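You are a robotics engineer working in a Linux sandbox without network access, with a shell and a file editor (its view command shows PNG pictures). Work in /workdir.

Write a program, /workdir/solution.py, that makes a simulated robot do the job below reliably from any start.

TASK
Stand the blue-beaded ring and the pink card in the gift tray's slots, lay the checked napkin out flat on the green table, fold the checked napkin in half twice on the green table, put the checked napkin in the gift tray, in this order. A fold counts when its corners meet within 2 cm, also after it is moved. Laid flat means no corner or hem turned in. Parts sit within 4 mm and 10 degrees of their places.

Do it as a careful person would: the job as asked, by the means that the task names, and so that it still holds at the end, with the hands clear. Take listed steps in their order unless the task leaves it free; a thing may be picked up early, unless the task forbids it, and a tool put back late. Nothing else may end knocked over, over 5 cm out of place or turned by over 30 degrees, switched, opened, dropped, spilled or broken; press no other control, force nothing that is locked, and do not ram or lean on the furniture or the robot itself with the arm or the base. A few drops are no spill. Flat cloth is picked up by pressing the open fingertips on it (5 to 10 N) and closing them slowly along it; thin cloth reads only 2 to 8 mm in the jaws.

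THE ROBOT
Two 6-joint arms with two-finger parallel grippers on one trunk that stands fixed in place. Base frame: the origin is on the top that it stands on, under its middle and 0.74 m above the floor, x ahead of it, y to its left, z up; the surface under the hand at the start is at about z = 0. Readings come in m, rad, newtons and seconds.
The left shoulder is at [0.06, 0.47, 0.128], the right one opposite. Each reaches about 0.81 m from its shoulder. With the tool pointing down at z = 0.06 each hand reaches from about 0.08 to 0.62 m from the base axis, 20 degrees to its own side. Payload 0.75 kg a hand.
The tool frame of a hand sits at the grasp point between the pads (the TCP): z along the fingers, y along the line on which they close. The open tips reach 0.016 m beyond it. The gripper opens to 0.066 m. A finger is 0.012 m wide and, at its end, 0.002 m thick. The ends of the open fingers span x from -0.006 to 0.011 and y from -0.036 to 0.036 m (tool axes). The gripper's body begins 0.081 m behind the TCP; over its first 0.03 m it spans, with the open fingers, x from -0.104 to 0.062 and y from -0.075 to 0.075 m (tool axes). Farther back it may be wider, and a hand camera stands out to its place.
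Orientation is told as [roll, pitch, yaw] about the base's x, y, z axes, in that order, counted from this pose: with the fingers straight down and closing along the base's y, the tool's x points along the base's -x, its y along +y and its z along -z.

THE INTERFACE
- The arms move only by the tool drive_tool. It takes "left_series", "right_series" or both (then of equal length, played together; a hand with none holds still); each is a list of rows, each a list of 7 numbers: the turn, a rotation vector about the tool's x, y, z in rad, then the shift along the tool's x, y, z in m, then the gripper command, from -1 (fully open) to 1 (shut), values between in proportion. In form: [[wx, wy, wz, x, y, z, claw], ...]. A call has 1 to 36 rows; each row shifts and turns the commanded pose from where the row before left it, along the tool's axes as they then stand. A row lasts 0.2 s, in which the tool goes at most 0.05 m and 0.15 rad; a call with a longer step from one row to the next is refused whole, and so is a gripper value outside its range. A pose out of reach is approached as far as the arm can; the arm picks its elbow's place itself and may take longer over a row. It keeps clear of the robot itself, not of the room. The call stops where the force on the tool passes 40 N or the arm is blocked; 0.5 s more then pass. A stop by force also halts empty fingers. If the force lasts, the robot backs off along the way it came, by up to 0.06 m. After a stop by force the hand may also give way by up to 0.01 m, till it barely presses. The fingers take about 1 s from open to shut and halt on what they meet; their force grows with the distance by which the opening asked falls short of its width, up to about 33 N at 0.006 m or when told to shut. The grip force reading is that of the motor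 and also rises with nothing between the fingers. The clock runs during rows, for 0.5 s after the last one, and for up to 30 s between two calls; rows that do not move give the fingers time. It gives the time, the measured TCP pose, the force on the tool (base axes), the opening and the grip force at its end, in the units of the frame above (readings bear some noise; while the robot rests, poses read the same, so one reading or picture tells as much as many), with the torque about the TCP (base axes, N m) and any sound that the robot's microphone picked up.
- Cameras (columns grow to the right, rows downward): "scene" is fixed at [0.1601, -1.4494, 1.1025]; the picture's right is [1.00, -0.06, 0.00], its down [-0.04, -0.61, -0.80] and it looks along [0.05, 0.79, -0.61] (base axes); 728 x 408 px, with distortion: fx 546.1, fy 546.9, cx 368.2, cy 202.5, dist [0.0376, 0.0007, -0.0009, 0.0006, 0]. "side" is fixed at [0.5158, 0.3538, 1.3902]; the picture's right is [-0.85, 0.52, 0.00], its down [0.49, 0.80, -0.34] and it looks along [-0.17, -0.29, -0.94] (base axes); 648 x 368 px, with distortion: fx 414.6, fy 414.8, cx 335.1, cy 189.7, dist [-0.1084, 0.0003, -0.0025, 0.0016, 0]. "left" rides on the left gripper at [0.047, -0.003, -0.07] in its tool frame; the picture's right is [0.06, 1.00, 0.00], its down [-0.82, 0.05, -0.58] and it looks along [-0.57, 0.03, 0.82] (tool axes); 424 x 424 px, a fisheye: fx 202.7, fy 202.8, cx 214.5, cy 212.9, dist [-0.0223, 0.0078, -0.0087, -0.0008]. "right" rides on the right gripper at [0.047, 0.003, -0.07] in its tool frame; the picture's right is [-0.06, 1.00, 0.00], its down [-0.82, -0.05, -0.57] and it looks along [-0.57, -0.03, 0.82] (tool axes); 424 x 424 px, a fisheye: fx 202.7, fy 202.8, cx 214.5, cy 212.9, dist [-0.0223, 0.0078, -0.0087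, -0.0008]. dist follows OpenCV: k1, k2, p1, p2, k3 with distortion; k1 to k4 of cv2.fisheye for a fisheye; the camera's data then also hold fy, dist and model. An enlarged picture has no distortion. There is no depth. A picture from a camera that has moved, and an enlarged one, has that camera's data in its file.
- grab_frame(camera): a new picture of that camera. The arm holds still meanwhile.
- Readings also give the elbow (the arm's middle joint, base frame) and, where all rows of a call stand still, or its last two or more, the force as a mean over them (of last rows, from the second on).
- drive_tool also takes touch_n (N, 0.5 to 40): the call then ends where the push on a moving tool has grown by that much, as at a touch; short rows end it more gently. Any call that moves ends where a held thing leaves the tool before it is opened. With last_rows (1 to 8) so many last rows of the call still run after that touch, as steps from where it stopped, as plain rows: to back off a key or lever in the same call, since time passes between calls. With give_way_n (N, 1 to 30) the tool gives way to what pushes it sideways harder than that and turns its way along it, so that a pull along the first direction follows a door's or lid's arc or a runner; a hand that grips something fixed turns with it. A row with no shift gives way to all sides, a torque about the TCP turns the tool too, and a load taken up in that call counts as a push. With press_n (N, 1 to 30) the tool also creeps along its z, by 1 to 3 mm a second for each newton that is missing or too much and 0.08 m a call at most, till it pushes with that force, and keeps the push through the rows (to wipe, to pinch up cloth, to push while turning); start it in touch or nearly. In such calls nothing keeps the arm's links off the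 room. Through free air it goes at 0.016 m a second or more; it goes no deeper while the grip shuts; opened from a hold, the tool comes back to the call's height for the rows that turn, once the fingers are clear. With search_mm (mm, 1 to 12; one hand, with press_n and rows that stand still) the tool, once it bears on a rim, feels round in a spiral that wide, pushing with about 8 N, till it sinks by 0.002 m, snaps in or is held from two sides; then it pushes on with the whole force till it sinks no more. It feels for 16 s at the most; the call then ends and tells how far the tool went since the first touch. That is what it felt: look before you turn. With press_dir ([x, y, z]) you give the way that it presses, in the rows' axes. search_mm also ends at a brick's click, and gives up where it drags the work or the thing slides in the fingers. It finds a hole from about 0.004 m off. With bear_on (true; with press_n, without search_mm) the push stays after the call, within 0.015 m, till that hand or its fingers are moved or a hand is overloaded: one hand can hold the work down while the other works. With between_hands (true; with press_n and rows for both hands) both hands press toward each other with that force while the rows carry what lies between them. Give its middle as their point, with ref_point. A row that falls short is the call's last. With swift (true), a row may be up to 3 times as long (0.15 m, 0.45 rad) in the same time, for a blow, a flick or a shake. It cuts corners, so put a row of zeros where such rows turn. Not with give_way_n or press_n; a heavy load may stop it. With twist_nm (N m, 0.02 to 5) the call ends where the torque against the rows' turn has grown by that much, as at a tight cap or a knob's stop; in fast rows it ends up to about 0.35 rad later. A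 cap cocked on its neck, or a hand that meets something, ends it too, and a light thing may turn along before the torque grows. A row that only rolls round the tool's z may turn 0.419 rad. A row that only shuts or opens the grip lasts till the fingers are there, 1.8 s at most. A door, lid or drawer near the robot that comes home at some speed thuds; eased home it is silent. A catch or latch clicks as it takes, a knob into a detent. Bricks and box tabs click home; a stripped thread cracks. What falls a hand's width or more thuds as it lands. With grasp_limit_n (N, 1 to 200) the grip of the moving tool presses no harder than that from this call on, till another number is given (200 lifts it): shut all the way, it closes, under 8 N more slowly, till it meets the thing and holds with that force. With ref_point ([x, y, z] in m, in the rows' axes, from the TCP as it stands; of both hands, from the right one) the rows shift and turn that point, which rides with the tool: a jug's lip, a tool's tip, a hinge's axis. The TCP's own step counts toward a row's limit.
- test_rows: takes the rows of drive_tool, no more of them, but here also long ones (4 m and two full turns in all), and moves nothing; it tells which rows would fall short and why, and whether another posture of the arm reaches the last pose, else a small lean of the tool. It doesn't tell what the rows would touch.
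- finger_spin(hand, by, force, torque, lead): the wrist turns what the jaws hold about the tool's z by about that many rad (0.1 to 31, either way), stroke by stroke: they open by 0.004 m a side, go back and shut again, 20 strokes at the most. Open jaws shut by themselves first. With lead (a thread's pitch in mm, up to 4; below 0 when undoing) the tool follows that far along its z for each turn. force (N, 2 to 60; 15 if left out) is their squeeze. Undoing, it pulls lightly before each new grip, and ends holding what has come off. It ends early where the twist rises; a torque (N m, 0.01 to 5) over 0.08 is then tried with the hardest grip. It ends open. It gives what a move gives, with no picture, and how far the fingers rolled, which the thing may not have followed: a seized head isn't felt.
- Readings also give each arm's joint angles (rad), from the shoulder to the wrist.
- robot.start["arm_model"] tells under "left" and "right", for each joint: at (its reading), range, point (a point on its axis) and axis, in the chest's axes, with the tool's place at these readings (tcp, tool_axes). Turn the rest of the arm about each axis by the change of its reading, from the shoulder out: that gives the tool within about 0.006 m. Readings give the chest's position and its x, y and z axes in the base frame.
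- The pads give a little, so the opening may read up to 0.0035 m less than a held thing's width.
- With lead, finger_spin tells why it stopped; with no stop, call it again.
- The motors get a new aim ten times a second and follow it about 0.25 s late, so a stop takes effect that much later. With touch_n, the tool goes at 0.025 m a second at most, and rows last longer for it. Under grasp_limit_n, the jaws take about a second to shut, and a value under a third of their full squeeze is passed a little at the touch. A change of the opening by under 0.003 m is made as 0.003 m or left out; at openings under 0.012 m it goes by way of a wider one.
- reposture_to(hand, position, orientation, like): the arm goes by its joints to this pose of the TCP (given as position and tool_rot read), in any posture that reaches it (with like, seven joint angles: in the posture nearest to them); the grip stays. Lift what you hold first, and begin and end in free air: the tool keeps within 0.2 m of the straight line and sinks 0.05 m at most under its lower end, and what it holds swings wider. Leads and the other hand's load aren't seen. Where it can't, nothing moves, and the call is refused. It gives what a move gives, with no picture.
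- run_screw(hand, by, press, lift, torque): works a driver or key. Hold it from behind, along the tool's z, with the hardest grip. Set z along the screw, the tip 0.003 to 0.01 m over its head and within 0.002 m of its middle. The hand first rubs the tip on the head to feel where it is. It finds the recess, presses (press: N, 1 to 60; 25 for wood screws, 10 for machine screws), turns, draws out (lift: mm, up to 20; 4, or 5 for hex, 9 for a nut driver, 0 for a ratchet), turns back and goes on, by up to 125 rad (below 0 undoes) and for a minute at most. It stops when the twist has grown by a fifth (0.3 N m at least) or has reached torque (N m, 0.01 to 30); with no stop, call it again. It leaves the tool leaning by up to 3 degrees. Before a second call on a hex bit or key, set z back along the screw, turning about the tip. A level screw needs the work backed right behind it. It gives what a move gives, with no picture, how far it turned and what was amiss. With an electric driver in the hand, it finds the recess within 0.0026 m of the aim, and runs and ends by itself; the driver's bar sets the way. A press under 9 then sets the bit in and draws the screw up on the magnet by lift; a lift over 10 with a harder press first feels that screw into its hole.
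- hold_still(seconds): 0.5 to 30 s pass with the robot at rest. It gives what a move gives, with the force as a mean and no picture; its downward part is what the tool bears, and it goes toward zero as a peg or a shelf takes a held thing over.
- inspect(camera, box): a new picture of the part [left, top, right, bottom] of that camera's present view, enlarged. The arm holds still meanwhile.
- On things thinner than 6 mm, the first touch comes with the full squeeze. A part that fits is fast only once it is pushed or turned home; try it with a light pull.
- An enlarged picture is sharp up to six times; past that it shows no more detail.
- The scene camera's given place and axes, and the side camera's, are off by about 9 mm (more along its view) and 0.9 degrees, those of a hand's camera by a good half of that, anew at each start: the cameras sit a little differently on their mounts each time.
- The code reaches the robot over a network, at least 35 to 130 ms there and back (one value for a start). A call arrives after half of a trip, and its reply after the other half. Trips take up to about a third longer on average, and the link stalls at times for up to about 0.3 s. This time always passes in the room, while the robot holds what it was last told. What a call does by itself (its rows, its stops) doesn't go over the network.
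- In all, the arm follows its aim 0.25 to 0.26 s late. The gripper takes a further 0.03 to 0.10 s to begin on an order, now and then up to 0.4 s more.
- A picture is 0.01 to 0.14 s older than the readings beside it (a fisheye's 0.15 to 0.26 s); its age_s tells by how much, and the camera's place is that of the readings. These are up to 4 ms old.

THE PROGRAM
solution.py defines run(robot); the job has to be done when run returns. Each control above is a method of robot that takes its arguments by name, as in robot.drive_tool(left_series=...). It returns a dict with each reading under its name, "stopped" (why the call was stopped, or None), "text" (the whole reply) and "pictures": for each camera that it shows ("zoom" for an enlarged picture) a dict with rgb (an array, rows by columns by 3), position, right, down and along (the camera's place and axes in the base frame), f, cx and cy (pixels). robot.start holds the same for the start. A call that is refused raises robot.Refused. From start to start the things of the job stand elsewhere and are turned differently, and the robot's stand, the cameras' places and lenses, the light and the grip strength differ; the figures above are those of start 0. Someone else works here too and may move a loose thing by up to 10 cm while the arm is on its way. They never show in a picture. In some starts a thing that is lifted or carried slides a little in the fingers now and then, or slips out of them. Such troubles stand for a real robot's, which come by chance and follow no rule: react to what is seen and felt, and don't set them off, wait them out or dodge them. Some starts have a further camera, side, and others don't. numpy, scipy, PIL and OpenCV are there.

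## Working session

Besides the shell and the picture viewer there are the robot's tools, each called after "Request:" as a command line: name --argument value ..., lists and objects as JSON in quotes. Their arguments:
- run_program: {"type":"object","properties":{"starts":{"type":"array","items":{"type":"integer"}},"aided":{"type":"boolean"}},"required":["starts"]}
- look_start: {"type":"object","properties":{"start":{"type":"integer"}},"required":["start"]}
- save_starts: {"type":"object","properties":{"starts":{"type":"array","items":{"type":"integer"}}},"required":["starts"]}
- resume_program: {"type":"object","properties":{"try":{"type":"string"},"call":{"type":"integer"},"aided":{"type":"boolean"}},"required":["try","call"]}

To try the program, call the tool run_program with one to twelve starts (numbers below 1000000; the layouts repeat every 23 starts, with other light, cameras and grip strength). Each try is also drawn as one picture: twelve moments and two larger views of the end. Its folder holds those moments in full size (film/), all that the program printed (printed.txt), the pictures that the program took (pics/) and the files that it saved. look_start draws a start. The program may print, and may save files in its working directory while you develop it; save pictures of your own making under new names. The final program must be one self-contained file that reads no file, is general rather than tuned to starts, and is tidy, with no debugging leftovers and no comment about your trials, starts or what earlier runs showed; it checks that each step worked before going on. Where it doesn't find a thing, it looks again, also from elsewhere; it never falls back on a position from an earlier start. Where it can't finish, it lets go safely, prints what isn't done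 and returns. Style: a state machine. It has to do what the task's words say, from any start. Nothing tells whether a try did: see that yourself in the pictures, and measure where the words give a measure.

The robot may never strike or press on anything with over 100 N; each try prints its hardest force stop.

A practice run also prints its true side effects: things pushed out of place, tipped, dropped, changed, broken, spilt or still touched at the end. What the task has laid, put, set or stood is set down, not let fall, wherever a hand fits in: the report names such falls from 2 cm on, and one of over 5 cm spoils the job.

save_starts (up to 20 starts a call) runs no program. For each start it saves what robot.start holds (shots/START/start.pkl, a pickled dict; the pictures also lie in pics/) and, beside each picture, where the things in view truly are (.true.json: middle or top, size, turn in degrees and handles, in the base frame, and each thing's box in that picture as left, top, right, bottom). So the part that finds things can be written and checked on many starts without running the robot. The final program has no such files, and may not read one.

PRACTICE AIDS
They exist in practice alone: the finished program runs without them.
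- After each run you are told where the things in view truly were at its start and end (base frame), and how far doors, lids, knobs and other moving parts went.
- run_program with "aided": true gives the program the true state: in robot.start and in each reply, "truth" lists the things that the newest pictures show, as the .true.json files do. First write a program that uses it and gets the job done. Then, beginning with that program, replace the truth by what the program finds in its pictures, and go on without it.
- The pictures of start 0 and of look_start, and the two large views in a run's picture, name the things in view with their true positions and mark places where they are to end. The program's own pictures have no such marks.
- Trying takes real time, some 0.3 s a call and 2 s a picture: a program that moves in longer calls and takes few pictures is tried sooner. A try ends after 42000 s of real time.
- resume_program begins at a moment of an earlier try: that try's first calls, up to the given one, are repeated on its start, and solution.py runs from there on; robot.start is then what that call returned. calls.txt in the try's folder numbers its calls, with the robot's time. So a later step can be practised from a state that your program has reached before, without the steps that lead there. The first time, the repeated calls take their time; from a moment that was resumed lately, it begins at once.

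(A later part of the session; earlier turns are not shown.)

```bash
cd /workdir && cat src/a_head.py src/b_arm.py
```

```text
"""Pack the gift tray: ring and card into their slots, napkin spread, folded twice and laid in.

Lengths are in metres and angles in radians, all in the base frame unless a name says otherwise.
A hand's pose has the tool's axes and lies between the fingertips.
"""
import itertools
from collections import Counter, namedtuple

import cv2
import numpy as np
from scipy import ndimage
from scipy.optimize import least_squares
from scipy.spatial.transform import Rotation

X, Y, Z = np.eye(3)
OPEN = 0.066                                # widest opening of the jaws
TIP = np.array([0.0035, 0.0, 0.016])        # middle of the fingertips, in the tool frame
DOWN = np.diag([-1.0, 1.0, -1.0])           # tool axes with the fingers straight down


HOOK = [lambda *a, **k: None]  # dev
LOG = lambda *a, **k: HOOK[0](*a, **k)  # dev


class Trouble(Exception):
    """A step did not work out."""


class Unseen(Trouble):
    """A thing is not in the pictures."""


class NoWay(Trouble):
    """A move was not made, for lack of reach or room."""


class Stopped(Trouble):
    """The robot ended a move early."""


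class Lost(Stopped):
    """What a hand held has left it."""


# ---------------------------------------------------------------------------- geometry

Pose = namedtuple("Pose", "p R")


def norm(v):
    return np.linalg.norm(v, axis=-1)


def unit(v):
    v = np.asarray(v, float)
    return v / np.maximum(norm(v), 1e-12)[..., None]


def rot(w):
    return cv2.Rodrigues(np.asarray(w, float))[0]


def rotvec(R):
    return Rotation.from_matrix(R).as_rotvec()


def nearest_rotation(M):
    u, _, v = np.linalg.svd(M)
    return u @ v


def wrap(angle, period=2 * np.pi):
    return (angle + period / 2) % period - period / 2


def heading(angle):
    return np.array([np.cos(angle), np.sin(angle), 0.0])


def bearing(v):
    return np.arctan2(v[1], v[0])


def at_height(p, z):
    return np.array([p[0], p[1], z], float)


def attitude(yaw, lean=0.0, toward=None):
    """Tool axes turned by yaw about the vertical, the fingers leaning toward a bearing."""
    toward = yaw if toward is None else toward
    return rot(lean * heading(toward - np.pi / 2)) @ rot(yaw * Z) @ DOWN


def yaw_of(R):
    """The yaw that attitude() takes to give these axes."""
    M = R @ DOWN
    return np.arctan2(M[1, 0] - M[0, 1], M[0, 0] + M[1, 1])


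def compose(a, b):
    """Pose b, told in a's axes, in the frame that a is told in."""
    return Pose(a.p + a.R @ b.p, a.R @ b.R)


def inverse(a):
    return Pose(-a.R.T @ a.p, a.R.T)


def shifted(pose, by):
    return Pose(pose.p + by, pose.R)


def backed(pose, by):
    """A hand's pose, drawn back along its fingers."""
    return shifted(pose, -by * pose.R[:, 2])


def blend(a, b, t):
    return Pose(a.p + (b.p - a.p) * t, rot(rotvec(b.R @ a.R.T) * t) @ a.R)


def outside(beyond):
    """Distance from a solid, given how far a point lies beyond its faces."""
    return norm(np.maximum(beyond, 0)) + np.minimum(beyond.max(-1), 0)


def drum_distance(centre, size, points):
    """Distance from an upright drum of some radius and height."""
    return outside(np.stack([norm((points - centre)[..., :2]), points[..., 2]], -1) - size)


def rectangle(centre, yaw, size, z):
    """Corners, counter-clockwise, of a level rectangle whose first side runs along yaw."""
    signs = np.array([[-1, -1], [1, -1], [1, 1], [-1, 1]]) * np.asarray(size) / 2
    return at_height(centre, z) + signs @ [heading(yaw), heading(yaw + np.pi / 2)]
from a_head import *

# ---------------------------------------------------------------------------- arms


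class Arm:
    """One arm: its kinematics, the errors of its readings, and what it was last told."""

    JOINTS = [0, 1, 3, 4, 5, 6]
    # Spread of the errors: joint zeros, place and tilt of the base, place and turn of the camera.
    SPREAD = np.array([0.03] * 6 + [0.003] * 3 + [0.003] * 2 + [0.006] * 3 + [0.007] * 3)
    STIFFNESS = np.array([200.0, 400.0, 190.0, 50.0, 50.0, 20.0])       # of the joints, N m per rad
    # Balls that enclose the gripper's body and camera: x, y, z from the fingertips, and radius.
    HAND = np.array([[0.045, 0.0, -0.09, 0.025], [-0.09, 0.0, -0.112, 0.022], [-0.045, 0.0, -0.125, 0.035],
                     [0.0, 0.055, -0.12, 0.03], [0.0, -0.055, -0.12, 0.03], [0.0, 0.0, -0.14, 0.045]])
    FINGER = np.array([[-0.005, 0.016, -0.068, 0.026], [-0.003, 0.011, -0.04, 0.018], [-0.001, 0.005, -0.015, 0.011]])
    SOLID = 16                                                          # so many balls come before the fingers'
    NO_BALLS = np.zeros((0, 4))
    # The robot keeps these balls of the hand out of a drum of this radius and height round the arm's base.
    ENVELOPE = np.array([[x, side * y, z, radius] for side in (1, -1) for x, y, z, radius in (
        (-0.006, 0.034, -0.054, 0.023), (-0.067, 0.028, -0.117, 0.022), (0.029, 0.038, -0.102, 0.024))])
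    DRUM = np.array([0.117, 0.083])

    def __init__(self, start, name):
        self.name = name
        self.side = 1 if name == "left" else -1
        model = start["arm_model"][name]
        chest, axes = np.array(start["chest position"]), np.array(start["chest axes"])
        self.zero = np.array(model["at"])[self.JOINTS]
        self.limits = np.array(model["range"])[self.JOINTS]
        self.points = np.array(model["point"])[self.JOINTS] @ axes + chest
        self.axes = unit(np.array(model["axis"])[self.JOINTS] @ axes)
        R = nearest_rotation((np.array(model["tool_axes"]) @ axes).T)
        self.tool = Pose(np.array(model["tcp"]) @ axes + chest + R @ TIP, R)
        self.shoulder = self.points[1]
        self.errors = np.zeros(len(self.SPREAD))
        self.read(start)
        self.mount = compose(inverse(self.reading), camera_pose(start["pictures"][name]))
        self.bias, self.push = np.zeros(6), np.zeros(3)
        self.berth = 0.008                  # that the hand gives the drum
        self.cargo = None                   # the rigid thing in the hand
        self.width = OPEN if self.gap > OPEN - 0.003 else self.gap
        self.take_reading_as_command()

    def read(self, reply):
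        R = Rotation.from_euler("xyz", reply[self.name + "_tool_rot"]).as_matrix() @ DOWN
        self.reading = Pose(reply[self.name + "_position"] + R @ TIP, R)
        self.q = self.joints_of(self.reading, np.array(reply[self.name + "_joint angles"])[self.JOINTS])
        self.gap = reply[self.name + "_grip_width"]
        self.force = np.array(reply.get(self.name + "_mean force", reply[self.name + "_force"]))

    def take_reading_as_command(self):
        self.command, self.goal, self.way = self.reading, self.q, np.zeros(6)

    def chain(self, q):
        """Tool pose, and a point and the direction of each joint's axis, at these joint angles."""
        R, t = np.eye(3), np.zeros(3)
        points, axes = np.empty((6, 3)), np.empty((6, 3))
        for j in range(6):
            points[j], axes[j] = R @ self.points[j] + t, R @ self.axes[j]
            R = R @ rot(self.axes[j] * (q[j] - self.zero[j]))
            t = points[j] - R @ self.points[j]
        return Pose(R @ self.tool.p + t, R @ self.tool.R), points, axes

    def invert(self, pose, seed):
        """Joint angles next to the seed that come nearest to a pose, and by how much they miss it."""
        q = np.array(seed, float)
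        for _ in range(25):
            (p, R), points, axes = self.chain(q)
            miss = np.r_[pose.p - p, 0.2 * rotvec(pose.R @ R.T)]
            if norm(miss) < 1e-6:
                break
            J = np.r_[np.cross(axes, p - points).T, 0.2 * axes.T]
            step = np.linalg.solve(J.T @ J + 1e-6 * np.eye(6), J.T @ miss)
            q += step * min(1.0, 0.5 / np.abs(step).max())
        return q, norm(miss)

    def joints_of(self, reading, seed):
        q, miss = self.invert(reading, seed)
        return q if miss < 1e-4 and np.abs(q - seed).max() < 0.005 else np.array(seed)

    def pose_at(self, q, errors=None):
        """Where the tool truly is when the joints read q."""
        e = self.errors if errors is None else errors
        p, R = self.chain(q + e[:6])[0]
        tilt = rot([e[9], e[10], 0.0])
        return Pose(self.shoulder + tilt @ (p - self.shoulder) + e[6:9], tilt @ R)

    def mount_with(self, errors):
        return Pose(self.mount.p + errors[11:14], rot(errors[14:17]) @ self.mount.R)

    def camera_at(self, q, errors=None):
        e = self.errors if errors is None else errors
        return compose(self.pose_at(q, e), self.mount_with(e))

    @property
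    def parked(self):
        """Joint angles at which the arm is out of the other one's way."""
        return self.solve(self.upright(np.array([0.34, 0.44 * self.side, 0.24]), -0.5 * self.side))

    @property
    def load(self):
        """Balls round the cargo."""
        return self.cargo.balls if self.cargo else self.NO_BALLS

    @property
    def pose(self):
        return self.pose_at(self.q)

    @property
    def aim(self):
        return self.pose_at(self.goal)

    def balls(self, q):
        """Centres and radii of balls that enclose the arm, its fingers and its load."""
        (p, R), points, axes = self.chain(q + self.errors[:6])
        shoulder, elbow, wrist = points[[1, 2, 4]]
        knee = elbow + 0.06 * np.sign(self.axes[1] @ np.cross(self.tool.p - self.shoulder, Z)) * unit(
            np.cross(axes[1], elbow - shoulder))
        finger = self.FINGER + [0, self.width / 2, 0, 0]
        hand = np.r_[self.HAND, finger, finger * [1, -1, 1, 1], self.load]
        centres = np.r_[np.linspace(shoulder, knee, 5)[1:], np.linspace(elbow, wrist, 6), p + hand[:, :3] @ R.T]
        return centres, np.r_[[0.045] * 10, hand[:, 3]]

    def posture_for(self, pose):
        """A first guess of the joint angles: elbow up, forearm unrolled, wrist bent down."""
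        out = pose.p - 0.216 * pose.R[:, 2] - self.shoulder
        sense = self.axes[0, 2]
        q = np.array([sense * bearing(out), 0.0, 1.5, 0.0, 1.5, 0.0])
        R = self.chain(q)[0].R
        swing = np.cross(R[:, 2], pose.R[:, 2])
        R = rot(unit(swing) * np.arctan2(norm(swing), R[:, 2] @ pose.R[:, 2])) @ R
        q[5] = np.sign(self.axes[5] @ self.tool.R[:, 2]) * rotvec(R.T @ pose.R)[2]
        return q

    def solve(self, pose, seed=None):
        """The joint readings at which the tool truly has this pose, or None if it can't."""
        e = self.errors
        untilt = rot([-e[9], -e[10], 0.0])
        ideal = Pose(self.shoulder + untilt @ (pose.p - self.shoulder - e[6:9]), untilt @ pose.R)
        q, miss = self.invert(ideal, self.posture_for(ideal) if seed is None else seed + e[:6])
        q -= e[:6]
        if seed is None:
            q[5] = wrap(q[5])
        return q if miss < 1e-4 and self.margin(q) > 0 else None

    def upright(self, tip, yaw, least=0.0):
        """The pose at a point that leans outward no more than the arm needs to reach it."""
        upper, fore, hand = norm(np.diff([self.shoulder, self.points[2], self.points[4], self.tool.p], axis=0))
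        out, leans = tip - self.shoulder, np.arange(least, 1.75, 0.02)
        far, high = norm(out[:2]) - hand * np.sin(leans), out[2] + hand * np.cos(leans)
        span = np.hypot(far, high)
        dip = np.arccos(np.clip((span ** 2 + fore ** 2 - upper ** 2) / (2 * span * fore), -1, 1))
        bend = np.pi / 2 - leans + np.arctan2(high, far) - dip
        strain = np.maximum(span - upper - fore + 0.036, 0) * 30 + np.maximum(bend - self.limits[4, 1] + 0.2, 0)
        return Pose(np.asarray(tip, float), attitude(yaw, leans[np.argmin(strain + 0.3 * leans)], bearing(out)))

    def margin(self, q):
        """How far a posture is from the joints' ends, a straight elbow, a straight wrist and the arm's base."""
        ends = min((q - self.limits[:, 0]).min(), (self.limits[:, 1] - q).min()) - 0.05
        p, R = self.chain(q)[0]
        base = drum_distance(self.shoulder, self.DRUM, p + self.ENVELOPE[:, :3] @ R.T) - self.ENVELOPE[:, 3]
        return min(ends, q[2] - 0.4, q[4] - 0.2, 20 * (base.min() - self.berth))

    def lead(self, q):
        """By how much the joints' command has to lead them against sag and friction, and to push."""
        (p, _), points, axes = self.chain(q)
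        reach = norm((points[4] - self.shoulder)[:2])
        sag = np.array([0.0, -0.05 * reach, -0.0045, 0.0, -0.0015, 0.0])
        friction = np.array([0.0033, 0.009 + 0.018 * reach, 0.006, 0.0025, 0.003, 0.005])
        return self.bias + sag + self.way * friction + np.cross(axes, p - points) @ self.push / self.STIFFNESS

    def learn(self):
        """At rest in free air: take up a part of what the joints that moved fell short of their goal."""
        short = 0.6 * np.clip(self.goal - self.q, -0.02, 0.02) * (np.abs(self.way) == 1)
        self.bias, self.goal = self.bias + short, self.goal - short

    def order(self, q, width):
        """The pose to command next, so that the joints go to q, and the gripper's value for this width."""
        self.way = np.clip(self.way + (q - self.goal) / 0.001, -1, 1)
        self.goal, self.width = q, width
        self.command = self.chain(q + self.lead(q))[0]
        return self.command, np.clip(1 - 2 * width / OPEN, -1, 1)


def drive_row(old, new, claw):
    shift, turn = compose(inverse(old), new)
    return [float(v) for v in np.r_[rotvec(turn), shift + TIP - turn @ TIP, claw]]


def rows_between(a, b, step, turn):
    """How many rows it takes from one pose to another."""
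    return int(max(1, np.ceil(norm(b.p - a.p) / step), np.ceil(norm(rotvec(b.R @ a.R.T)) / turn)))


def camera_pose(data):
    axes = np.array([data["right"], data["down"], data["along"]], float)
    return Pose(np.array(data["position"], float), nearest_rotation(axes.T))
```

```bash
cd /workdir && sed -n 1,260p src/g_cloth.py
```

```text
from f_map import *

# ---------------------------------------------------------------------------- handling the napkin

HOVER = 0.08
TOUCH = 0.005               # height of fingertips that just touch the cloth
DEEP_BITE = 0.048           # the jaws' opening for a pinch through all layers
BENCH = np.array([0.34, 0.0, 0.0])                      # where both hands work with ease
WORK = Box(np.array([0.38, 0.01, 0.0]), 0.0, (0.52, 0.42), 1.0)     # what the napkin sweeps over
V = dict(over=0.008, bias1=0.002, bias2=0.005, clasp_z=0.012, clasp_w=0.05, ridge=0.032, stroke2=0.015, stow_inset=0.04, stow_bite=0.054, stow_tilt=0.08)  # dev


def overview(body, centre):
    """Look at the table round a point, with each hand that gets near enough."""
    postures, lookers = {arm: arm.parked for arm in body.arms}, []
    for arm in body.arms:
        poses, costs = [], []
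        for out, aside, z in itertools.product((0, 0.05, 0.1, 0.17, 0.25, 0.35), (0.14, 0.2), (0.3, 0.34)):
            near = at_height(centre, z) + arm.side * aside * Y
            tip = near + out * unit(at_height(arm.shoulder - near, 0))
            aim = at_height(centre, 0) + arm.side * 0.05 * Y - tip
            poses.append(Pose(tip, attitude(bearing(tip - arm.shoulder), np.arctan2(norm(aim[:2]), z), bearing(aim))))
            costs.append(2 * norm(aim[:2]))
        for choice in body.ranked(arm, poses, costs):
            if body.clearance({**postures, arm: choice.q}) > 0.02:
                postures[arm] = choice.q
                lookers.append(arm)
                break
    body.travel(postures, widths=dict.fromkeys(body.arms, OPEN))
    return [body.look(arm) for arm in lookers]


def see_napkin(body, near):
    """The napkin from above. It is looked for round a point first, and then all over the table."""
    for place in (near, BENCH, BENCH + 0.33 * Y, BENCH - 0.33 * Y, BENCH - 0.25 * X):
        try:
            top = TopView(overview(body, place), body.room)
        except Unseen:
            continue
        return top if norm(top.middle - place) < 0.12 else TopView(overview(body, top.middle), body.room)
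    raise Trouble("the napkin is nowhere to be seen")


def level_choices(body, arm, tip, yaws, costs):
    """Poses at a point that have both fingertips level, easiest first."""
    out = tip - arm.shoulder
    ways = [(Pose(tip, attitude(yaw, lean)), cost) for yaw, cost in zip(yaws, costs)
            for lean in np.arange(-0.75, 0.76, 0.15) if lean * np.cos(yaw - bearing(out)) > -0.2 or norm(out[:2]) < 0.45]
    return body.ranked(arm, *zip(*ways), skip=["bed"])


def pinch_choices(body, arm, grip, askew=(0, 0.25, -0.25)):
    turns, width = np.tile(askew, 2), arm.width
    arm.width = DEEP_BITE
    choices = level_choices(body, arm, at_height(grip.p, TOUCH),
                            grip.across + np.repeat([0.5, -0.5], len(askew)) * np.pi + turns, 1.5 * np.abs(turns))
    arm.width = width
    return choices


def compatible(body, choices):
    """A choice for each of one or two hands, such that the arms keep apart; with their cost, easiest first."""
    balls = {arm: [arm.balls(choice.q) for choice in choices[arm]] for arm in choices}
    sets = []
    for picks in itertools.product(*(zip(choices[arm], balls[arm]) for arm in choices)):
        chosen, hulls = zip(*picks)
        gap = gap_between(*hulls) - 0.012 if len(hulls) > 1 else 1.0
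        if gap > 0:
            sets.append((sum(choice.cost for choice in chosen) + np.exp(-gap / 0.02), dict(zip(choices, chosen))))
    return sorted(sets, key=lambda option: option[0])


def hovering(arm, pose, height=HOVER):
    above = shifted(pose, height * Z)
    return above if arm.solve(above) is not None else arm.upright(above.p, yaw_of(pose.R))


def holds_cloth(arm):
    return arm.cargo is None and arm.width < 0.001 and arm.gap > 0.0007


def approach(body, poses, bite):
    """Take the hands to above these poses, any other hand out of the way."""
    postures = {arm: arm.solve(hovering(arm, poses[arm])) if arm in poses else arm.parked for arm in body.arms}
    body.travel(postures, widths=dict.fromkeys(poses, bite))


def press(body, poses, force):
    """Lower the open fingertips onto the cloth at these poses."""
    body.move({arm: shifted(pose, 0.01 * Z) for arm, pose in poses.items()}, step=0.025, rest=1, skip=["bed"])
    body.move(poses, step=0.008, rest=1, free=False, skip=["bed"])
    body.bear_down(list(poses), force)
    LOG('press', poses)


def lift(body, arms, by=0.018):
    """Raise the shut jaws a little, and make sure that they hold the cloth."""
    for arm in arms:
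        arm.push = np.zeros(3)
    body.move({arm: shifted(arm.aim, by * Z) for arm in arms}, step=0.004, free=False, skip=["bed"])
    LOG('lifted', arms)
    if not all(map(holds_cloth, arms)):
        raise Trouble("a pinch came up empty")


def pinch(body, poses, bite=BITE, ways=None):
    """Pinch the cloth up at these poses; with ways, only the finger that lies toward its hand's way moves."""
    starts = {arm: shifted(pose, bite / 2 * ways[arm]) for arm, pose in poses.items()} if ways else poses
    approach(body, starts, bite)
    press(body, starts, 4)
    if ways:
        work_jaws(body, ways, 0.0)
    else:
        body.grip(dict.fromkeys(poses, 0.0), pace=0.006)
    LOG('shut', poses)
    lift(body, list(poses))


def work_jaws(body, ways, width):
    """Open or shut the jaws, slowly; of each hand only the finger that lies toward its way moves."""
    count = max(1, int(max(abs(width - arm.width) for arm in ways) / 0.007))
    widths = {arm: np.linspace(arm.width, width, count + 1)[1:] for arm in ways}
    paths = {arm: [shifted(arm.aim, way * (w - arm.width) / 2) for w in widths[arm]] for arm, way in ways.items()}
    plans = body.plan(paths, {arm: arm.goal for arm in ways}, skip=["bed"])
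    body.play({arm: list(zip(plans[arm], widths[arm])) for arm in ways}, free=False)


def withdraw(body, arms, width=None):
    """Raise the hands off the cloth: straight up, or else back along their fingers."""
    for arm in arms:
        arm.push = np.zeros(3)
    for clear in (hovering, lambda arm, pose: backed(pose, HOVER), lambda arm, pose: arm.upright(pose.p + HOVER * Z, yaw_of(pose.R), 0.4)):
        try:
            return body.follow({arm: [shifted(arm.aim, 0.015 * Z), clear(arm, shifted(arm.aim, 0.005 * Z))] for arm in arms},
                               step=0.025, skip=["bed"], widths=width and dict.fromkeys(arms, width))
        except NoWay:
            continue
    raise NoWay("the hands can't be raised")


def release(body, arms):
    body.grip(dict.fromkeys(arms, DEEP_BITE), pace=0.008)
    withdraw(body, arms)


def lean_of(pose):
    """The lean that attitude() takes to give a pose with level fingertips."""
    return np.arctan2(pose.R[:, 2] @ heading(yaw_of(pose.R)), -pose.R[2, 2])


def slide(body, grips, goal, turn, height=TOUCH, widen=0.0):
    """Press the open fingertips on the cloth, and slide it along the table till their middle is at a goal.

    On the way the hands turn round their middle, and move apart by a share of their distance."""
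    middle = np.mean([grip.p for grip in grips.values()], axis=0)

    def tip(arm, t):
        return at_height(middle + t * (goal - middle) + (1 + t * widen) * rot(t * turn * Z) @ (grips[arm].p - middle), height)

    for _, firsts in compatible(body, {arm: pinch_choices(body, arm, grip)[:12] for arm, grip in grips.items()})[:16]:
        yaws = {arm: yaw_of(first.pose.R) for arm, first in firsts.items()}
        for _, lasts in compatible(body, {arm: level_choices(body, arm, tip(arm, 1), [yaws[arm] + turn], [0.0]) for arm in grips})[:2]:
            paths = {arm: [Pose(tip(arm, t), attitude(yaws[arm] + t * turn, (1 - t) * lean_of(firsts[arm].pose) + t * lean_of(last.pose)))
                           for t in np.linspace(0, 1, 7)] for arm, last in lasts.items()}
            try:
                body.plan(paths, {arm: first.q for arm, first in firsts.items()}, skip=["arms"] * (len(grips) == 1))
            except NoWay:
                continue
            starts = {arm: path[0] for arm, path in paths.items()}
            approach(body, starts, DEEP_BITE if len(grips) > 1 else OPEN)
            press(body, starts, 4)
            body.follow({arm: [shifted(pose, (arm.aim.p[2] - height) * Z) for pose in path[1:]] for arm, path in paths.items()},
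                        step=0.012, free=False)
            LOG('slid')
            return withdraw(body, list(grips))
    raise NoWay("the hands can't slide the napkin there")


def lower_cloth(body, arms):
    """Bring hands that hold the cloth down to the table: straight down, or else toward the bench."""
    for other in set(body.arms) - set(arms):
        body.travel({other: other.parked})
    offset = at_height(BENCH - np.mean([arm.pose.p for arm in arms], axis=0), 0)
    for share in (0.0, 0.5, 1.0):
        try:
            return body.move({arm: arm.upright(at_height(arm.pose.p + share * offset, 0.015), yaw_of(arm.pose.R), 0.3)
                              for arm in arms}, step=0.025, free=False, skip=["bed"])
        except NoWay:
            continue


def carried(ways, least=0.0, spacing=0.08):
    """Upright poses along equally long lists of points and yaws, one list for each arm."""
    paths = {arm: [] for arm in ways}
    for k in range(len(next(iter(ways.values()))) - 1):
        count = int(max(norm(way[k + 1][0] - way[k][0]) for way in ways.values()) / spacing) + 1
        for arm, way in ways.items():
            (a, u), (b, v) = way[k:k + 2]
            paths[arm] += [arm.upright(a + (b - a) * t, u + (v - u) * t, least) for t in np.arange(1, count + 1) / count]
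    return paths


def staleness(point, used):
    """How near a point is to places where pinches led nowhere."""
    return sum(np.exp(-(norm((point - other)[:2]) / 0.035) ** 2) for other in used)


def trail_lines(body, arm):
    """Where the far corner of a trailed napkin may come to lie, and the way it is trailed; best first."""
    x, y, angle = np.array(list(itertools.product(np.arange(0.2, 0.56, 0.03), np.arange(-0.12, 0.13, 0.03),
                                                  np.arange(0, 2 * np.pi, 0.15)))).T
    tails, alongs = np.c_[x, y, 0 * x], np.c_[np.cos(angle), np.sin(angle), 0 * x]
    covered = (tails[:, None] + np.array([0, 0.13, 0.13, 0.28, 0.28, 0.45])[:, None] * alongs[:, None]
               + np.array([0, 0.11, -0.11, 0.07, -0.07, 0])[:, None] * np.cross(Z, alongs)[:, None])
    cost = (20 * np.maximum(0.035 - body.room.distance(covered).min(1), 0)
            + 8 * np.maximum(norm((covered[:, -1] - arm.shoulder)[:, :2]) - 0.58, 0)
            + 8 * np.maximum(norm((tails - arm.shoulder)[:, :2]) - 0.55, 0)
            + 8 * np.maximum(0.15 - covered[..., 0].min(1), 0) + 4 * norm(tails + 0.08 * alongs - [0.31, 0, 0]))
    return [(tails[i], alongs[i]) for i in np.argsort(cost)[:3]]


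def plan_trail(body, top, used):
    """A pinch, and a path that lifts the napkin by it and trails it out across the table."""
    lines = {arm: trail_lines(body, arm) for arm in body.arms}
    for corner in sorted(top.corners(), key=lambda corner: 0.15 * staleness(corner.p - 0.04 * corner.outward, used)
                         - norm(corner.p - top.middle) - 0.1 * corner.true):
        grips = (Grip(corner.p - bite * corner.outward, bearing(corner.outward) + turn)
                 for bite in np.arange(0.03, 0.09, 0.004) for turn in (np.pi / 2, 0))
        grip = next(filter(top.has_room, grips), None)
        for arm in sorted(body.arms, key=lambda arm: norm(corner.p - arm.shoulder) - 0.2 * arm.side) if grip else ():
            for choice, (tail, along) in itertools.product(pinch_choices(body, arm, grip)[:6], lines[arm]):
                yaw = yaw_of(choice.pose.R)
                last = yaw + wrap(bearing(along) - bearing(corner.outward))
                over = at_height((grip.p + top.middle) / 2, 0.2)
                way = [(at_height(grip.p, 0.03), yaw), (over, yaw), (at_height(top.middle, 0.47), (3 * yaw + last) / 4),
                       (at_height(tail - 0.03 * along, 0.49), last), (at_height(tail + 0.03 * along, 0.4), last),
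                       (at_height(tail + 0.4 * along, 0.03), last), (at_height(tail + 0.43 * along, TOUCH + 0.003), last)]
                path = carried({arm: way})
                try:
                    body.plan(path, {arm: choice.q}, 0.08, skip=["arms", "bed"])
                    return {arm: choice.pose}, path
                except NoWay:
                    continue
    raise Trouble("no corner of the napkin is within reach")


class Lay:
    """Lifts the napkin by two points and lays it down behind the hands, which come down by a run toward the point edge.

    So much cloth as hang is below them, and is dragged from its first touch on. In a neat lay they end with
    their fingertips level."""

    def __init__(self, body, choices, middle, turn, edge, hang, run, neat=True):
        self.body, self.edge, self.ahead, self.neat = body, edge, unit(run), neat
        self.poses = {arm: choice.pose for arm, choice in choices.items()}
        left, right = (self.poses[arm].p for arm in body.arms)
        self.span, angle, start = norm(left - right), bearing(left - right), (left + right) / 2
        self.yaws = {arm: yaw_of(pose.R) - angle for arm, pose in self.poses.items()}
        self.square, high = angle + turn, 1.25 * hang + 0.025
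        aloft = at_height(edge - 0.5 * run, high)
```

```bash
cd /workdir && sed -n 260,510p src/g_cloth.py
```

```text
        aloft = at_height(edge - 0.5 * run, high)
        self.up = [(start + 0.02 * Z, angle), (at_height((start + middle) / 2, 0.5 * hang), angle),
                   (at_height((middle + aloft) / 2, high - 0.05), angle + turn / 2), (aloft, self.square)]
        self.down = self.up[-1:] + [(at_height(edge - share * run, z), self.square) for share, z in (
            (0.88, high), (0.96, high - 0.01), (0.99, high - 0.025), (1.0, hang + 0.035), (0.985, hang + 0.029),
            (0.95, hang + 0.023), (0.89, hang + 0.013), (0.65, 0.9 * hang), (0.42, 0.68 * hang), (0.2, 0.025 + 0.27 * hang))]
        plans = body.plan(self.abreast(self.up, self.span), {arm: choice.q for arm, choice in choices.items()}, 0.033)
        self.descent(self.span, {arm: plan[-1] for arm, plan in plans.items()})

    def abreast(self, stops, span):
        """Paths of both hands, a span apart, through a list of their middle and the bearing from right to left."""
        return carried({arm: [(middle + arm.side * span / 2 * heading(angle), self.yaws[arm] + angle)
                              for middle, angle in stops] for arm in self.body.arms}, np.interp(span, (0.16, 0.28), (0.55, 0.0)))

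    def descent(self, span, starts):
        """Joint angles that lay the cloth down, and leave room for a stroke ahead."""
        body = self.body
        if not self.neat:
            return body.plan(self.abreast(self.down + [(self.edge + 0.018 * Z, self.square)], span), starts, 0.028)
        ends = {arm: level_choices(body, arm, self.edge + (TOUCH + 0.001) * Z + arm.side * span / 2 * heading(self.square),
                                   [self.yaws[arm] + self.square], [0.0]) for arm in body.arms}
        for _, choices in compatible(body, ends)[:4]:
            paths = self.abreast(self.down, span)
            for arm, choice in choices.items():
                paths[arm] += [shifted(choice.pose, z * Z + by * self.ahead) for by, z in ((-0.015, 0.022), (0.004, 0.01), (0, 0))]
            try:
                plans = body.plan(paths, starts, 0.028)
                body.plan({arm: [shifted(path[-1], 0.04 * self.ahead)] for arm, path in paths.items()},
                          {arm: plan[-1] for arm, plan in plans.items()})
                return plans
            except NoWay:
                continue
        raise NoWay("the hands can't lay the napkin down there")

    def apart(self):
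        return norm(self.body.left.pose.p - self.body.right.pose.p)

    def draw_taut(self, slack):
        """Part the hands by so much, or till the cloth holds them back; returns the span to keep."""
        for span in np.arange(self.span + 0.014, self.span + slack, 0.014):
            self.body.follow(self.abreast(self.up[-1:] * 2, span), step=0.004, free=False)
            if span - self.apart() > 0.008:
                return self.apart()
        return self.span + slack

    def run(self, slack=0.002):
        body = self.body
        body.follow(self.abreast(self.up, self.span), step=0.033, rest=1)
        taut = self.draw_taut(slack)
        LOG('taut', self.span, taut, self)
        for span in (taut, (taut + self.span) / 2, self.span):
            try:
                body.run(self.descent(span, {arm: arm.goal for arm in body.arms}), rest=1, free=False)
                LOG('laid')
                return
            except NoWay:
                continue
        raise NoWay("the hands can't lay the napkin down there")


def first_lay(options):
    """The cheapest of several lays, given by cost and arguments, that the arms can carry out; or None."""
    for _, arguments in sorted(options, key=lambda option: option[0])[:14]:
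        try:
            return Lay(*arguments)
        except NoWay:
            continue
    return None


def plan_spread(body, hem, middle):
    """A lay by a hem, with either hand at either of its ends and the hem leading the way; or None."""
    options, neat = [], hem.lengthwise and norm(hem.grips[0].p - hem.grips[1].p) > 0.24
    grips = [grip._replace(p=grip.p + hem.lengthwise * BITE / 2 * heading(grip.across)) for grip in hem.grips]
    for ends in (grips, grips[::-1]):
        turn = wrap(np.pi / 2 - bearing(ends[0].p - ends[1].p))
        ahead = -np.sign(X @ rot(turn * Z) @ hem.inward) * X
        if abs(turn) < 2.1:
            pairs = compatible(body, {arm: pinch_choices(body, arm, grip, [0] if neat else (0, 0.25, -0.25))[:14]
                                      for arm, grip in zip(body.arms, ends)})
            way = (0.35 * X + 0.145 * ahead, 0.28 + 0.02 * ahead[0], 0.41 * ahead, neat)
            options += [(cost + 0.3 * abs(turn) - ahead[0], (body, choices, middle, turn, *way)) for cost, choices in pairs[:7]]
    return first_lay(options)


def outward(poses):
    """For each of two hands, the way along its jaws that leads from the other one."""
    middle = np.mean([pose.p for pose in poses.values()], axis=0)
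    return {arm: pose.R[:, 1] * np.sign(pose.R[:, 1] @ (pose.p - middle)) for arm, pose in poses.items()}


def spread(body, lay, hem):
    """Lift the napkin by a hem, draw it taut and lay it out.

    After a neat lay, the outer fingers smooth the pinched corners out as the jaws open."""
    pinch(body, lay.poses, BITE, hem.lengthwise and outward(lay.poses))
    lay.run(max(SIDE + V['over'] - hem.length, 0.004) if lay.neat else 1.1 * SIDE - lay.span)
    if not lay.neat:
        return release(body, body.arms)
    body.bear_down(body.arms, 4)
    work_jaws(body, outward({arm: arm.aim for arm in body.arms}), BITE)
    LOG('cloth', 'opened')
    body.move({arm: shifted(arm.aim, 0.02 * lay.ahead) for arm in body.arms}, step=0.008, free=False)
    withdraw(body, body.arms)


def free_corner(body, corner, out, cut):
    """Turn out a corner that is tucked in by so much: draw it from the cloth, which the other hand pins."""
    for arm in sorted(body.arms, key=lambda arm: norm(corner - arm.shoulder)):
        other, pull = body.other(arm), (0.012 + cut) * out
        pulls = [choice for choice in pinch_choices(body, arm, Grip(corner - (0.013 + cut) * out, bearing(out)), [0])
                 if body.ranked(arm, [shifted(choice.pose, pull + z * Z) for z in (0, 0.02)])[1:]]
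        pins = [choice for turn in (0, np.pi / 2)
                for choice in pinch_choices(body, other, Grip(corner - 0.2 * out, bearing(out) + turn))[:6]]
        for _, choices in compatible(body, {arm: pulls, other: pins})[:1]:
            poses = {arm: choice.pose for arm, choice in choices.items()}
            approach(body, poses, 0.04)
            press(body, poses, 4)
            body.bear_down([other], 14)
            body.grip({arm: 0.0}, pace=0.006)
            LOG('cloth', 'nipped')
            arm.push = np.zeros(3)
            body.follow({arm: [shifted(arm.aim, 0.008 * Z + share * pull) for share in (0, 1)]}, step=0.004, free=False)
            LOG('cloth', 'pulled')
            body.grip({arm: 0.02})
            return withdraw(body, body.arms)
    raise NoWay("the tucked corner is out of reach")


def fold_grips(corners, along, inset):
    """Grips at the middles of those two sides of the napkin that run about along a direction."""
    k = np.argmax(np.abs(unit(np.roll(corners, -1, 0) - corners)[:2] @ along))
    a, b, c, d = np.roll(corners, -k, 0)
    first, second = (a + b) / 2, (c + d) / 2
    inward = unit(second - first)
    return [Grip(first + inset * inward, bearing(b - a)), Grip(second - inset * inward, bearing(c - d))]


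def lay_fold(body, lay, stroke):
    """Lift the pinched napkin so that it hangs in halves, and lay it down so.

    The rear fingers stay put as the jaws open, and then stroke the fold over."""
    lay.run()
    body.settle({arm: shifted(arm.aim, 0.003 * Z) for arm in body.arms}, 0.0015, 1)
    work_jaws(body, dict.fromkeys(body.arms, -X), 0.03)
    LOG('cloth', 'opened')
    body.move({arm: shifted(arm.aim, -stroke * X) for arm in body.arms}, step=0.008, free=False)
    LOG('stroked')
    withdraw(body, body.arms)


def fold_first(body, corners):
    """Fold the flat napkin by the middles of two sides; its open edge comes to face away from the robot."""
    options, grips = [], fold_grips(corners + V['bias1'] * X, X, 0.013)
    for ends in (grips, grips[::-1]):
        turn = wrap(np.pi / 2 - bearing(ends[0].p - ends[1].p), np.pi)
        pairs = compatible(body, {arm: pinch_choices(body, arm, grip, [0])[:14] for arm, grip in zip(body.arms, ends)})
        options += [(cost + 5 * x, (body, choices, corners.mean(0), turn, x * X, 0.146, -0.27 * X))
                    for cost, choices in pairs[:3] for x in (0.24, 0.27)]
    lay = first_lay(options)
    if lay is None:
        raise NoWay("the napkin can't be folded where it lies")
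    pinch(body, lay.poses, DEEP_BITE)
    lay_fold(body, lay, 0.03)


def fold_second(body, edge, spine):
    """Fold the halved napkin by the middles of its open edge, on the left, and of its spine.

    A pinch from above takes only the upper layer of an open edge. So the right hand first pushes both
    layers up into a ridge, and the left hand clasps that. The last fold comes to face the robot."""
    left, right, inward = body.left, body.right, unit(spine - edge)
    edge, spine = edge + V['bias2'] * X, spine + V['bias2'] * X
    clasp, ridge, far = (Pose(at_height(point + inset * inward, z), attitude(bearing(inward), lean)) for point, inset, z, lean in (
        (edge, 0.014, V['clasp_z'], 0.72), (edge, 0.06, TOUCH + 0.002, -0.55), (spine, -0.014, TOUCH + 0.002, -0.3)))
    choices = {arm: body.ranked(arm, [pose]) for arm, pose in ((left, clasp), (right, far))}
    if not all(choices.values()):
        raise NoWay("the napkin can't be folded where it lies")
    lay = Lay(body, {arm: found[0] for arm, found in choices.items()}, (edge + spine) / 2, wrap(-np.pi / 2 - bearing(inward)),
              np.array([0.25, 0.0, 0.004]), 0.146, -0.22 * X)
    ready = shifted(clasp, -0.04 * inward)
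    approach(body, {left: ready, right: ridge}, 0.064)
    body.move({left: ready, right: shifted(ridge, 0.025 * Z)}, step=0.025, widths={left: V['clasp_w']}, rest=1)
    press(body, {right: ridge}, 12)
    body.grip({right: V['ridge']}, pace=0.006)
    LOG('cloth', 'ridge')
    body.move({left: clasp}, step=0.008, rest=1)
    body.grip({left: 0.0}, pace=0.01)
    LOG('cloth', 'clasped')
    right.push = np.zeros(3)
    body.follow({right: [shifted(ridge, 0.025 * Z), shifted(far, 0.025 * Z)]}, step=0.02, widths={right: DEEP_BITE})
    press(body, {right: far}, 4)
    body.grip({right: 0.0}, pace=0.006)
    LOG('shut', [right])
    lift(body, body.arms, 0.014)
    LOG('cloth', 'both')
    lay_fold(body, lay, V['stroke2'])


def folds_of(quad):
    """How often the napkin is folded in half, to judge by its sides; None if they don't fit."""
    long, short = sorted((quad.sides[::2], quad.sides[1::2]), key=lambda pair: -pair.sum())
    whole, half = (0.33, 0.36), (0.15, 0.183)
    for folds, (ranges, strays) in enumerate((((whole, whole), 0.007), ((whole, half), 0.01), ((half, half), 0.012))):
        if quad.strays < strays and all(low < pair.min() and pair.max() < high for pair, (low, high) in zip((long, short), ranges)):
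            return folds
    return None


def lies_in(top, bed):
    """Whether the folded napkin lies within the tray's bed, no larger than it was."""
    size = cv2.minAreaRect(top.outline[:, :2].astype(np.float32))[1]
    return box_distance(bed._replace(top=1.0), top.outline).max() < -0.002 and 0.11 < min(size) and max(size) < 0.19


def stow(body, fold, out, bed):
    """Take the folded napkin by the middle of its last fold, which faces out, and draw it over the tray's rim.

    One finger keeps all layers pinned while the other one pushes the fold up against it, and later lets it down."""
    arm, forward = body.right, heading(bed.yaw - np.pi / 2)
    inset, bite = V['stow_inset'], V['stow_bite']
    for choice in pinch_choices(body, arm, Grip(fold + (bite / 2 - inset) * out, bearing(out)), [0])[:6]:
        yaw = yaw_of(choice.pose.R)
        last, held = yaw + wrap(bearing(forward) - bearing(out)), fold - inset * out
        rest = Pose(at_height(bed.centre + (0.085 - inset) * forward, 0.018), attitude(last))
        way = [(at_height(held, 0.03), yaw), (at_height(held + 0.04 * out, 0.06), yaw)] + [
            (at_height(bed.centre + along * forward, z), last) for along, z in ((-0.08, 0.06), (-0.02, 0.05))]
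        path = {arm: carried({arm: way})[arm] + [shifted(rest, 0.008 * Z), rest]}
        try:
            body.plan(path, {arm: choice.q}, 0.08, skip=["arms", "bed"])
        except NoWay:
            continue
        tilt = rot(V['stow_tilt'] * np.cross(Z, out))
        start = {arm: Pose(choice.pose.p + 0.003 * Z, tilt @ choice.pose.R)}
        approach(body, start, bite)
        press(body, start, 6)
        work_jaws(body, {arm: out}, 0.0)
        LOG('shut', start)
        LOG('cloth', 'taken')
        lift(body, [arm])
        body.follow(path, step=0.02, free=False, skip=["bed"])
        LOG('cloth', 'drawn')
        body.bear_down([arm], 3)
        work_jaws(body, {arm: forward}, bite)
        return withdraw(body, [arm])
    raise NoWay("the folded napkin can't be brought to the tray from there")
```

```bash
cd /workdir && cat src/i_job.py
```

```text
from h_parts import *

# ---------------------------------------------------------------------------- the job

BENCH_SIDE = np.array([0.19, 0.26, 0.0])        # round here the things are looked for first

# A state may be entered so often, a search in vain counting thrice. After a trouble in it, the job goes on in
# its fallback state.
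State = namedtuple("State", "visits fallback")
STATES = {"survey": State(3, "survey"),
          "ring": State(14, "ring"),
          "card": State(10, "card"),
          "check_card": State(5, "check_card"),
          "stand_back": State(5, "stand_back"),
          "clear_table": State(4, "clear_table"),
          "inspect_napkin": State(70, "inspect_napkin"),
          "flatten": State(45, "inspect_napkin"),
          "turn_out_corner": State(16, "inspect_napkin"),
          "first_fold": State(10, "inspect_napkin"),
          "place_napkin": State(30, "inspect_napkin"),
          "second_fold": State(8, "inspect_napkin"),
          "stow_napkin": State(6, "inspect_napkin"),
          "block_back": State(5, "block_back")}
STEPS = ["stand the ring in its slot", "stand the card in its slot", "lay the napkin out flat",
         "fold the napkin twice", "put the napkin in the tray"]


class Job:
    """The job as a state machine. Each state is a method that does a step and returns the next state."""

    def __init__(self, robot):
        self.body = Body(robot)
        self.room, self.left, self.right = self.body.room, self.body.left, self.body.right
        self.visits = Counter()
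        self.done = 0               # of the STEPS
        self.unsure = set()         # things to look for anew before they are handled
        self.tray = None            # its x, y and yaw
        self.napkin = BENCH         # where it was last seen or laid
        self.top = None             # its last view
        self.folds = 0              # begun since it last lay flat
        self.facing = X             # the way that its open edge faces, or else its last fold
        self.used = []              # places of the last pinches
        self.tugs = 0               # at its corners since it was last spread

    def run(self, state="survey"):
        while state and self.visits[state] < STATES[state].visits:
            self.visits[state] += 1
            LOG('state', state)
            try:
                state = getattr(self, state)()
            except (Trouble, self.body.robot.Refused) as trouble:
                print(f"{state}: {trouble}")
                LOG('trouble', trouble)
                self.visits[state] += 2 * isinstance(trouble, Unseen)
                self.recover(trouble)
                state = STATES[state].fallback
        self.finish()

    # ------------------------------------------------------------------------ states

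    def survey(self):
        """Calibrate the arms and their cameras on the table and the tray, and find the things."""
        body, room = self.body, self.room
        for arm in body.arms:
            body.synchronise(arm)
        pictures = survey(body, 0.02 * (self.visits["survey"] - 1))
        tray = guess_tray(pictures)
        if tray is None:
            raise Trouble("the tray is not in view")
        table, tray, miss = calibrate(body.arms, pictures, tray)
        LOG('calibrated', table, tray, miss)
        if miss > 0.6:
            raise Trouble("the pictures don't agree")
        room.table = table
        self.note_tray(tray)
        body.greens = {arm: np.median([p.green for p in pictures if p.arm is arm], axis=0) for arm in body.arms}
        pictures = [picture for picture in pictures if picture.arm is self.left]
        for name in ("ring", "full stand", "block"):
            frame = spot(room, name, pictures, BENCH_SIDE, 0.5)
            if frame is None:
                find(body, name, BENCH_SIDE)
            else:
                note_place(room, name, frame)
        room.boxes.pop("napkin", None)
        heap = TopView(pictures, room, 0.02)
        centre, size, degrees = cv2.minAreaRect(heap.outline[:, :2].astype(np.float32))
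        self.napkin = heap.middle
        room.boxes["napkin"] = Box(at_height(centre, 0), np.radians(degrees), size, 0.08)
        return "ring"

    def ring(self):
        """One move of the ring: onto its foot, to the right hand, or into its slot."""
        body, slot = self.body, self.slot("ring")
        frame, places = self.locate("ring"), hand_over_places(self.room, "ring")
        if has_fallen(frame):
            arms = sorted(body.arms, key=lambda arm: norm(frame.p - arm.shoulder))
            if not any(bring(body, arm, "fallen ring", places) for arm in arms):
                raise Trouble("the fallen ring is out of reach")
            return "ring"
        slot = None if self.is_far(frame) else slot_in(body, self.right, "ring", slot)
        if slot is None:
            if not any(bring(body, self.left, name, places) for name in ("ring", "cornered ring")):
                raise Trouble("the ring is out of reach")
            return "ring"
        seen = measure(body, self.right, "ring", shifted(slot, SLOT_FLOOR * Z), LOOSE)
        if seen is None:
            raise Trouble("the ring is not in its slot")
        note_place(self.room, "ring", seen)
        if not is_seated(seen, slot):
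            return "ring"
        self.done = 1
        return "card"

    def card(self):
        """One move of the card: in its stand to the right hand, or from there into its slot."""
        body, slot = self.body, self.slot("card")
        far = self.right.cargo is None and self.is_far(self.locate("card"))
        if not far and slot_in(body, self.right, "card", slot):
            return "check_card"
        if not bring(body, self.left, "full stand", hand_over_places(self.room, "stand")):
            nudge_stand(body, self.left)
        return "card"

    def check_card(self):
        slot = self.slot("card")
        seen = card_in_slot(self.body, self.right, slot)
        if seen is None:
            raise Unseen("the card is not in its slot")
        if not is_seated(seen, slot):
            retake_card(self.body, self.right, seen)
            return "card"
        self.done = 2
        return "stand_back"

    def stand_back(self):
        return "clear_table" if self.put_back("stand") else "stand_back"

    def clear_table(self):
        """Move the ring's block aside if the napkin would sweep over it."""
        self.unsure.add("block")
        frame = self.locate("block")
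        if box_distance(WORK, rectangle(frame.p, bearing(frame.R[:, 0]), BLOCK.size, 0.0)).min() < 0.005:
            if not any(bring(self.body, arm, "block", places_aside(self.room, frame)) for arm in self.body.arms):
                raise Trouble("the block is out of reach")
            return "clear_table"
        del self.room.boxes["napkin"]
        return "inspect_napkin"

    def inspect_napkin(self):
        """See how the napkin lies, and go on from there."""
        top = self.top = see_napkin(self.body, self.napkin)
        self.napkin, quad = top.middle, top.quad()
        folds = folds_of(quad)
        LOG('napkin', top, folds)
        if self.folds == 2 and lies_in(top, self.room.boxes["bed"]):
            self.done = 5
            return "block_back"
        if folds is None or folds > self.folds or box_distance(WORK, top.outline).max() > 0.1:
            self.done = 2
            return "flatten"
        if folds == 0 and quad.cuts.max() > 0.008:
            self.done = 2
            return "turn_out_corner" if quad.cuts.max() < 0.03 and self.tugs < 2 else "flatten"
        self.done = 3 + folds // 2
        if folds == 0:
            return "first_fold"
        near, far = top.across(self.facing)
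        self.facing, (centre, facing) = unit(near - far), self.station()
        if norm((near + far)[:2] / 2 - centre[:2]) > 0.03 or self.facing @ facing < 0.985:
            return "place_napkin"
        return "second_fold" if folds == 1 else "stow_napkin"

    def flatten(self):
        """Spread the napkin by the likeliest hem; if it lies in a heap or shows none, trail it out by a corner."""
        body, top, used = self.body, self.top, self.used
        self.folds = self.tugs = 0
        hems = [hem._replace(merit=hem.merit - 0.3 * sum(staleness(grip.p, used) for grip in hem.grips))
                for hem in (top.hems() if self.visits["flatten"] > 1 else [])]
        for hem in sorted(hems, key=lambda hem: -hem.merit)[:10]:
            lay = hem.merit > 0.45 and plan_spread(body, hem, top.middle)
            if lay:
                LOG('hem', hem)
                self.used = used[-4:] + [grip.p for grip in hem.grips]
                spread(body, lay, hem)
                self.used, self.napkin = [arm.pose.p for arm in body.arms], BENCH
                return "inspect_napkin"
        poses, path = plan_trail(body, top, used)
        LOG('trail', poses)
        self.used = used[-4:] + [pose.p for pose in poses.values()]
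        pinch(body, poses)
        self.napkin = BENCH
        body.follow(path, step=0.033, free=False, skip=["bed"])
        release(body, list(poses))
        self.used = []
        return "inspect_napkin"

    def turn_out_corner(self):
        corners, _, _, cuts = self.top.quad()
        k = np.argmax(cuts)
        self.tugs += 1
        free_corner(self.body, corners[k], unit(corners[k] - corners.mean(0)), cuts[k])
        return "inspect_napkin"

    def first_fold(self):
        self.folds = 0
        fold_first(self.body, self.top.quad().corners)
        self.folds, self.facing, self.napkin = 1, X, BENCH
        return "inspect_napkin"

    def place_napkin(self):
        """Slide the folded napkin round to where it is handy for its next step."""
        middle, (centre, facing) = np.mean(self.top.across(self.facing), axis=0), self.station()
        turn, along = np.clip(wrap(bearing(facing) - bearing(self.facing)), -1.7, 1.7), np.cross(Z, self.facing)
        if self.folds == 1:
            along *= np.sign(along @ (Y - X))
            grips = {arm: Grip(middle + 0.11 * arm.side * along, bearing(self.facing)) for arm in self.body.arms}
        else:
            grips = {self.right: Grip(middle, bearing(along))}
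        slide(self.body, grips, centre, turn, TOUCH + 0.003 * self.folds)
        self.facing, self.napkin = rot(turn * Z) @ self.facing, centre
        return "inspect_napkin"

    def second_fold(self):
        fold_second(self.body, *self.top.across(self.facing))
        self.folds, self.facing = 2, -X
        return "inspect_napkin"

    def stow_napkin(self):
        self.note_tray(find_tray(self.body, self.tray))
        bed = self.room.boxes["bed"]
        stow(self.body, self.top.across(self.facing)[0], self.facing, bed)
        self.napkin = bed.centre
        return "inspect_napkin"

    def block_back(self):
        return None if self.put_back("block") else "block_back"

    # ------------------------------------------------------------------------ helpers of the states

    def note_tray(self, tray):
        self.tray = tray
        self.room.boxes.update({name: in_tray(tray, box) for name, box in TRAY_PARTS.items()})

    def slot(self, name):
        if "tray" in self.unsure:
            self.note_tray(find_tray(self.body, self.tray))
            self.unsure.remove("tray")
        return frame_of(in_tray(self.tray, SLOTTED[name]))

    def locate(self, name):
        """A thing's frame; after a trouble it is looked for anew."""
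        place = ITEMS[name].place
        if place in self.unsure:
            find(self.body, name, self.room.frames[place].p)
            self.unsure.remove(place)
        return self.room.frames[place]

    def is_far(self, frame):
        """Whether a thing is better brought nearer than taken by the right hand where it stands."""
        return norm((frame.p - self.right.shoulder)[:2]) > 0.6

    def is_home(self, name):
        home = self.room.homes.get(name)
        off = home and compose(inverse(home), self.room.frames[name])
        return home is None or (norm(off.p) < 0.043 and off.R[0, 0] > 0.94)

    def put_back(self, name):
        """Stand a block where it was first grasped, or as near as a hand gets; tells whether it is seen there."""
        if not self.is_home(name):
            self.locate(name)
            goals = places_near(self.room.homes[name])
            arm = next((arm for arm in self.body.arms if bring(self.body, arm, name, goals)), None)
            seen = arm and measure(self.body, arm, name, self.room.frames[name])
            if not seen:
                raise Trouble(f"the {name} is not back in its place")
            note_place(self.room, name, seen)
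        return self.is_home(name)

    def station(self):
        """Where the folded napkin is to lie for its next step, and the way that it is to face."""
        bed = self.room.boxes["bed"]
        toward = heading(bed.yaw - np.pi / 2)
        return (BENCH - 0.01 * X, Y) if self.folds == 1 else (bed.centre - 0.3 * toward, toward)

    def attempt(self, action, *arguments):
        """Do something that may fail without further harm; tells whether it worked."""
        try:
            action(*arguments)
            return True
        except (Trouble, self.body.robot.Refused) as trouble:
            LOG('trouble', trouble)
            print(f"while letting go: {trouble}")
            return False

    def recover(self, trouble, keep_card=True):
        """Set down what the hands hold, and raise them. A card is kept, as it can't be picked off the table."""
        body = self.body
        self.unsure |= {"ring", "stand", "block"} | ({"tray"} if "slot" in str(trouble) else set())
        for arm in body.arms:
            if not isinstance(trouble, (Stopped, NoWay)):
                arm.push = np.zeros(3)
            if arm.cargo and (isinstance(trouble, Lost) or arm.gap < arm.cargo.grasp.width - 0.006):
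                name, arm.cargo, frame = arm.cargo.name, None, compose(arm.pose, arm.cargo.held)
                if name != "card":
                    note_place(self.room, name, level(frame, 0.0))
            if arm.cargo and not (keep_card and arm.cargo.name == "card"):
                self.attempt(carry, body, arm, hand_over_places(self.room, arm.cargo.name))
                self.attempt(put_down, body, arm)
        holders = [arm for arm in body.arms if holds_cloth(arm)]
        for arm in body.arms:
            if arm.cargo is None and arm not in holders and arm.pose.p[2] < 0.1:
                self.attempt(body.grip, {arm: max(arm.width, DEEP_BITE)})
                self.attempt(withdraw, body, [arm])
        if holders:
            self.napkin = at_height(holders[0].pose.p, 0)
            self.attempt(lower_cloth, body, holders)
            self.attempt(release, body, holders)

    def finish(self):
        """Let go, put back what was moved aside, clear the hands and tell what is not done."""
        if self.done < len(STEPS):
            self.recover(Trouble("giving up"), keep_card=False)
            for name in ("stand", "block") if self.done > 1 else ():
                self.attempt(self.put_back, name)
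        self.attempt(self.body.travel, {arm: arm.parked for arm in self.body.arms})
        left = STEPS[self.done:] + [f"put the {name} back" for name in ("stand", "block") if not self.is_home(name)]
        print("Not done: " + "; ".join(left) + "." if left else "All done.")


def run(robot):
    Job(robot).run()
```

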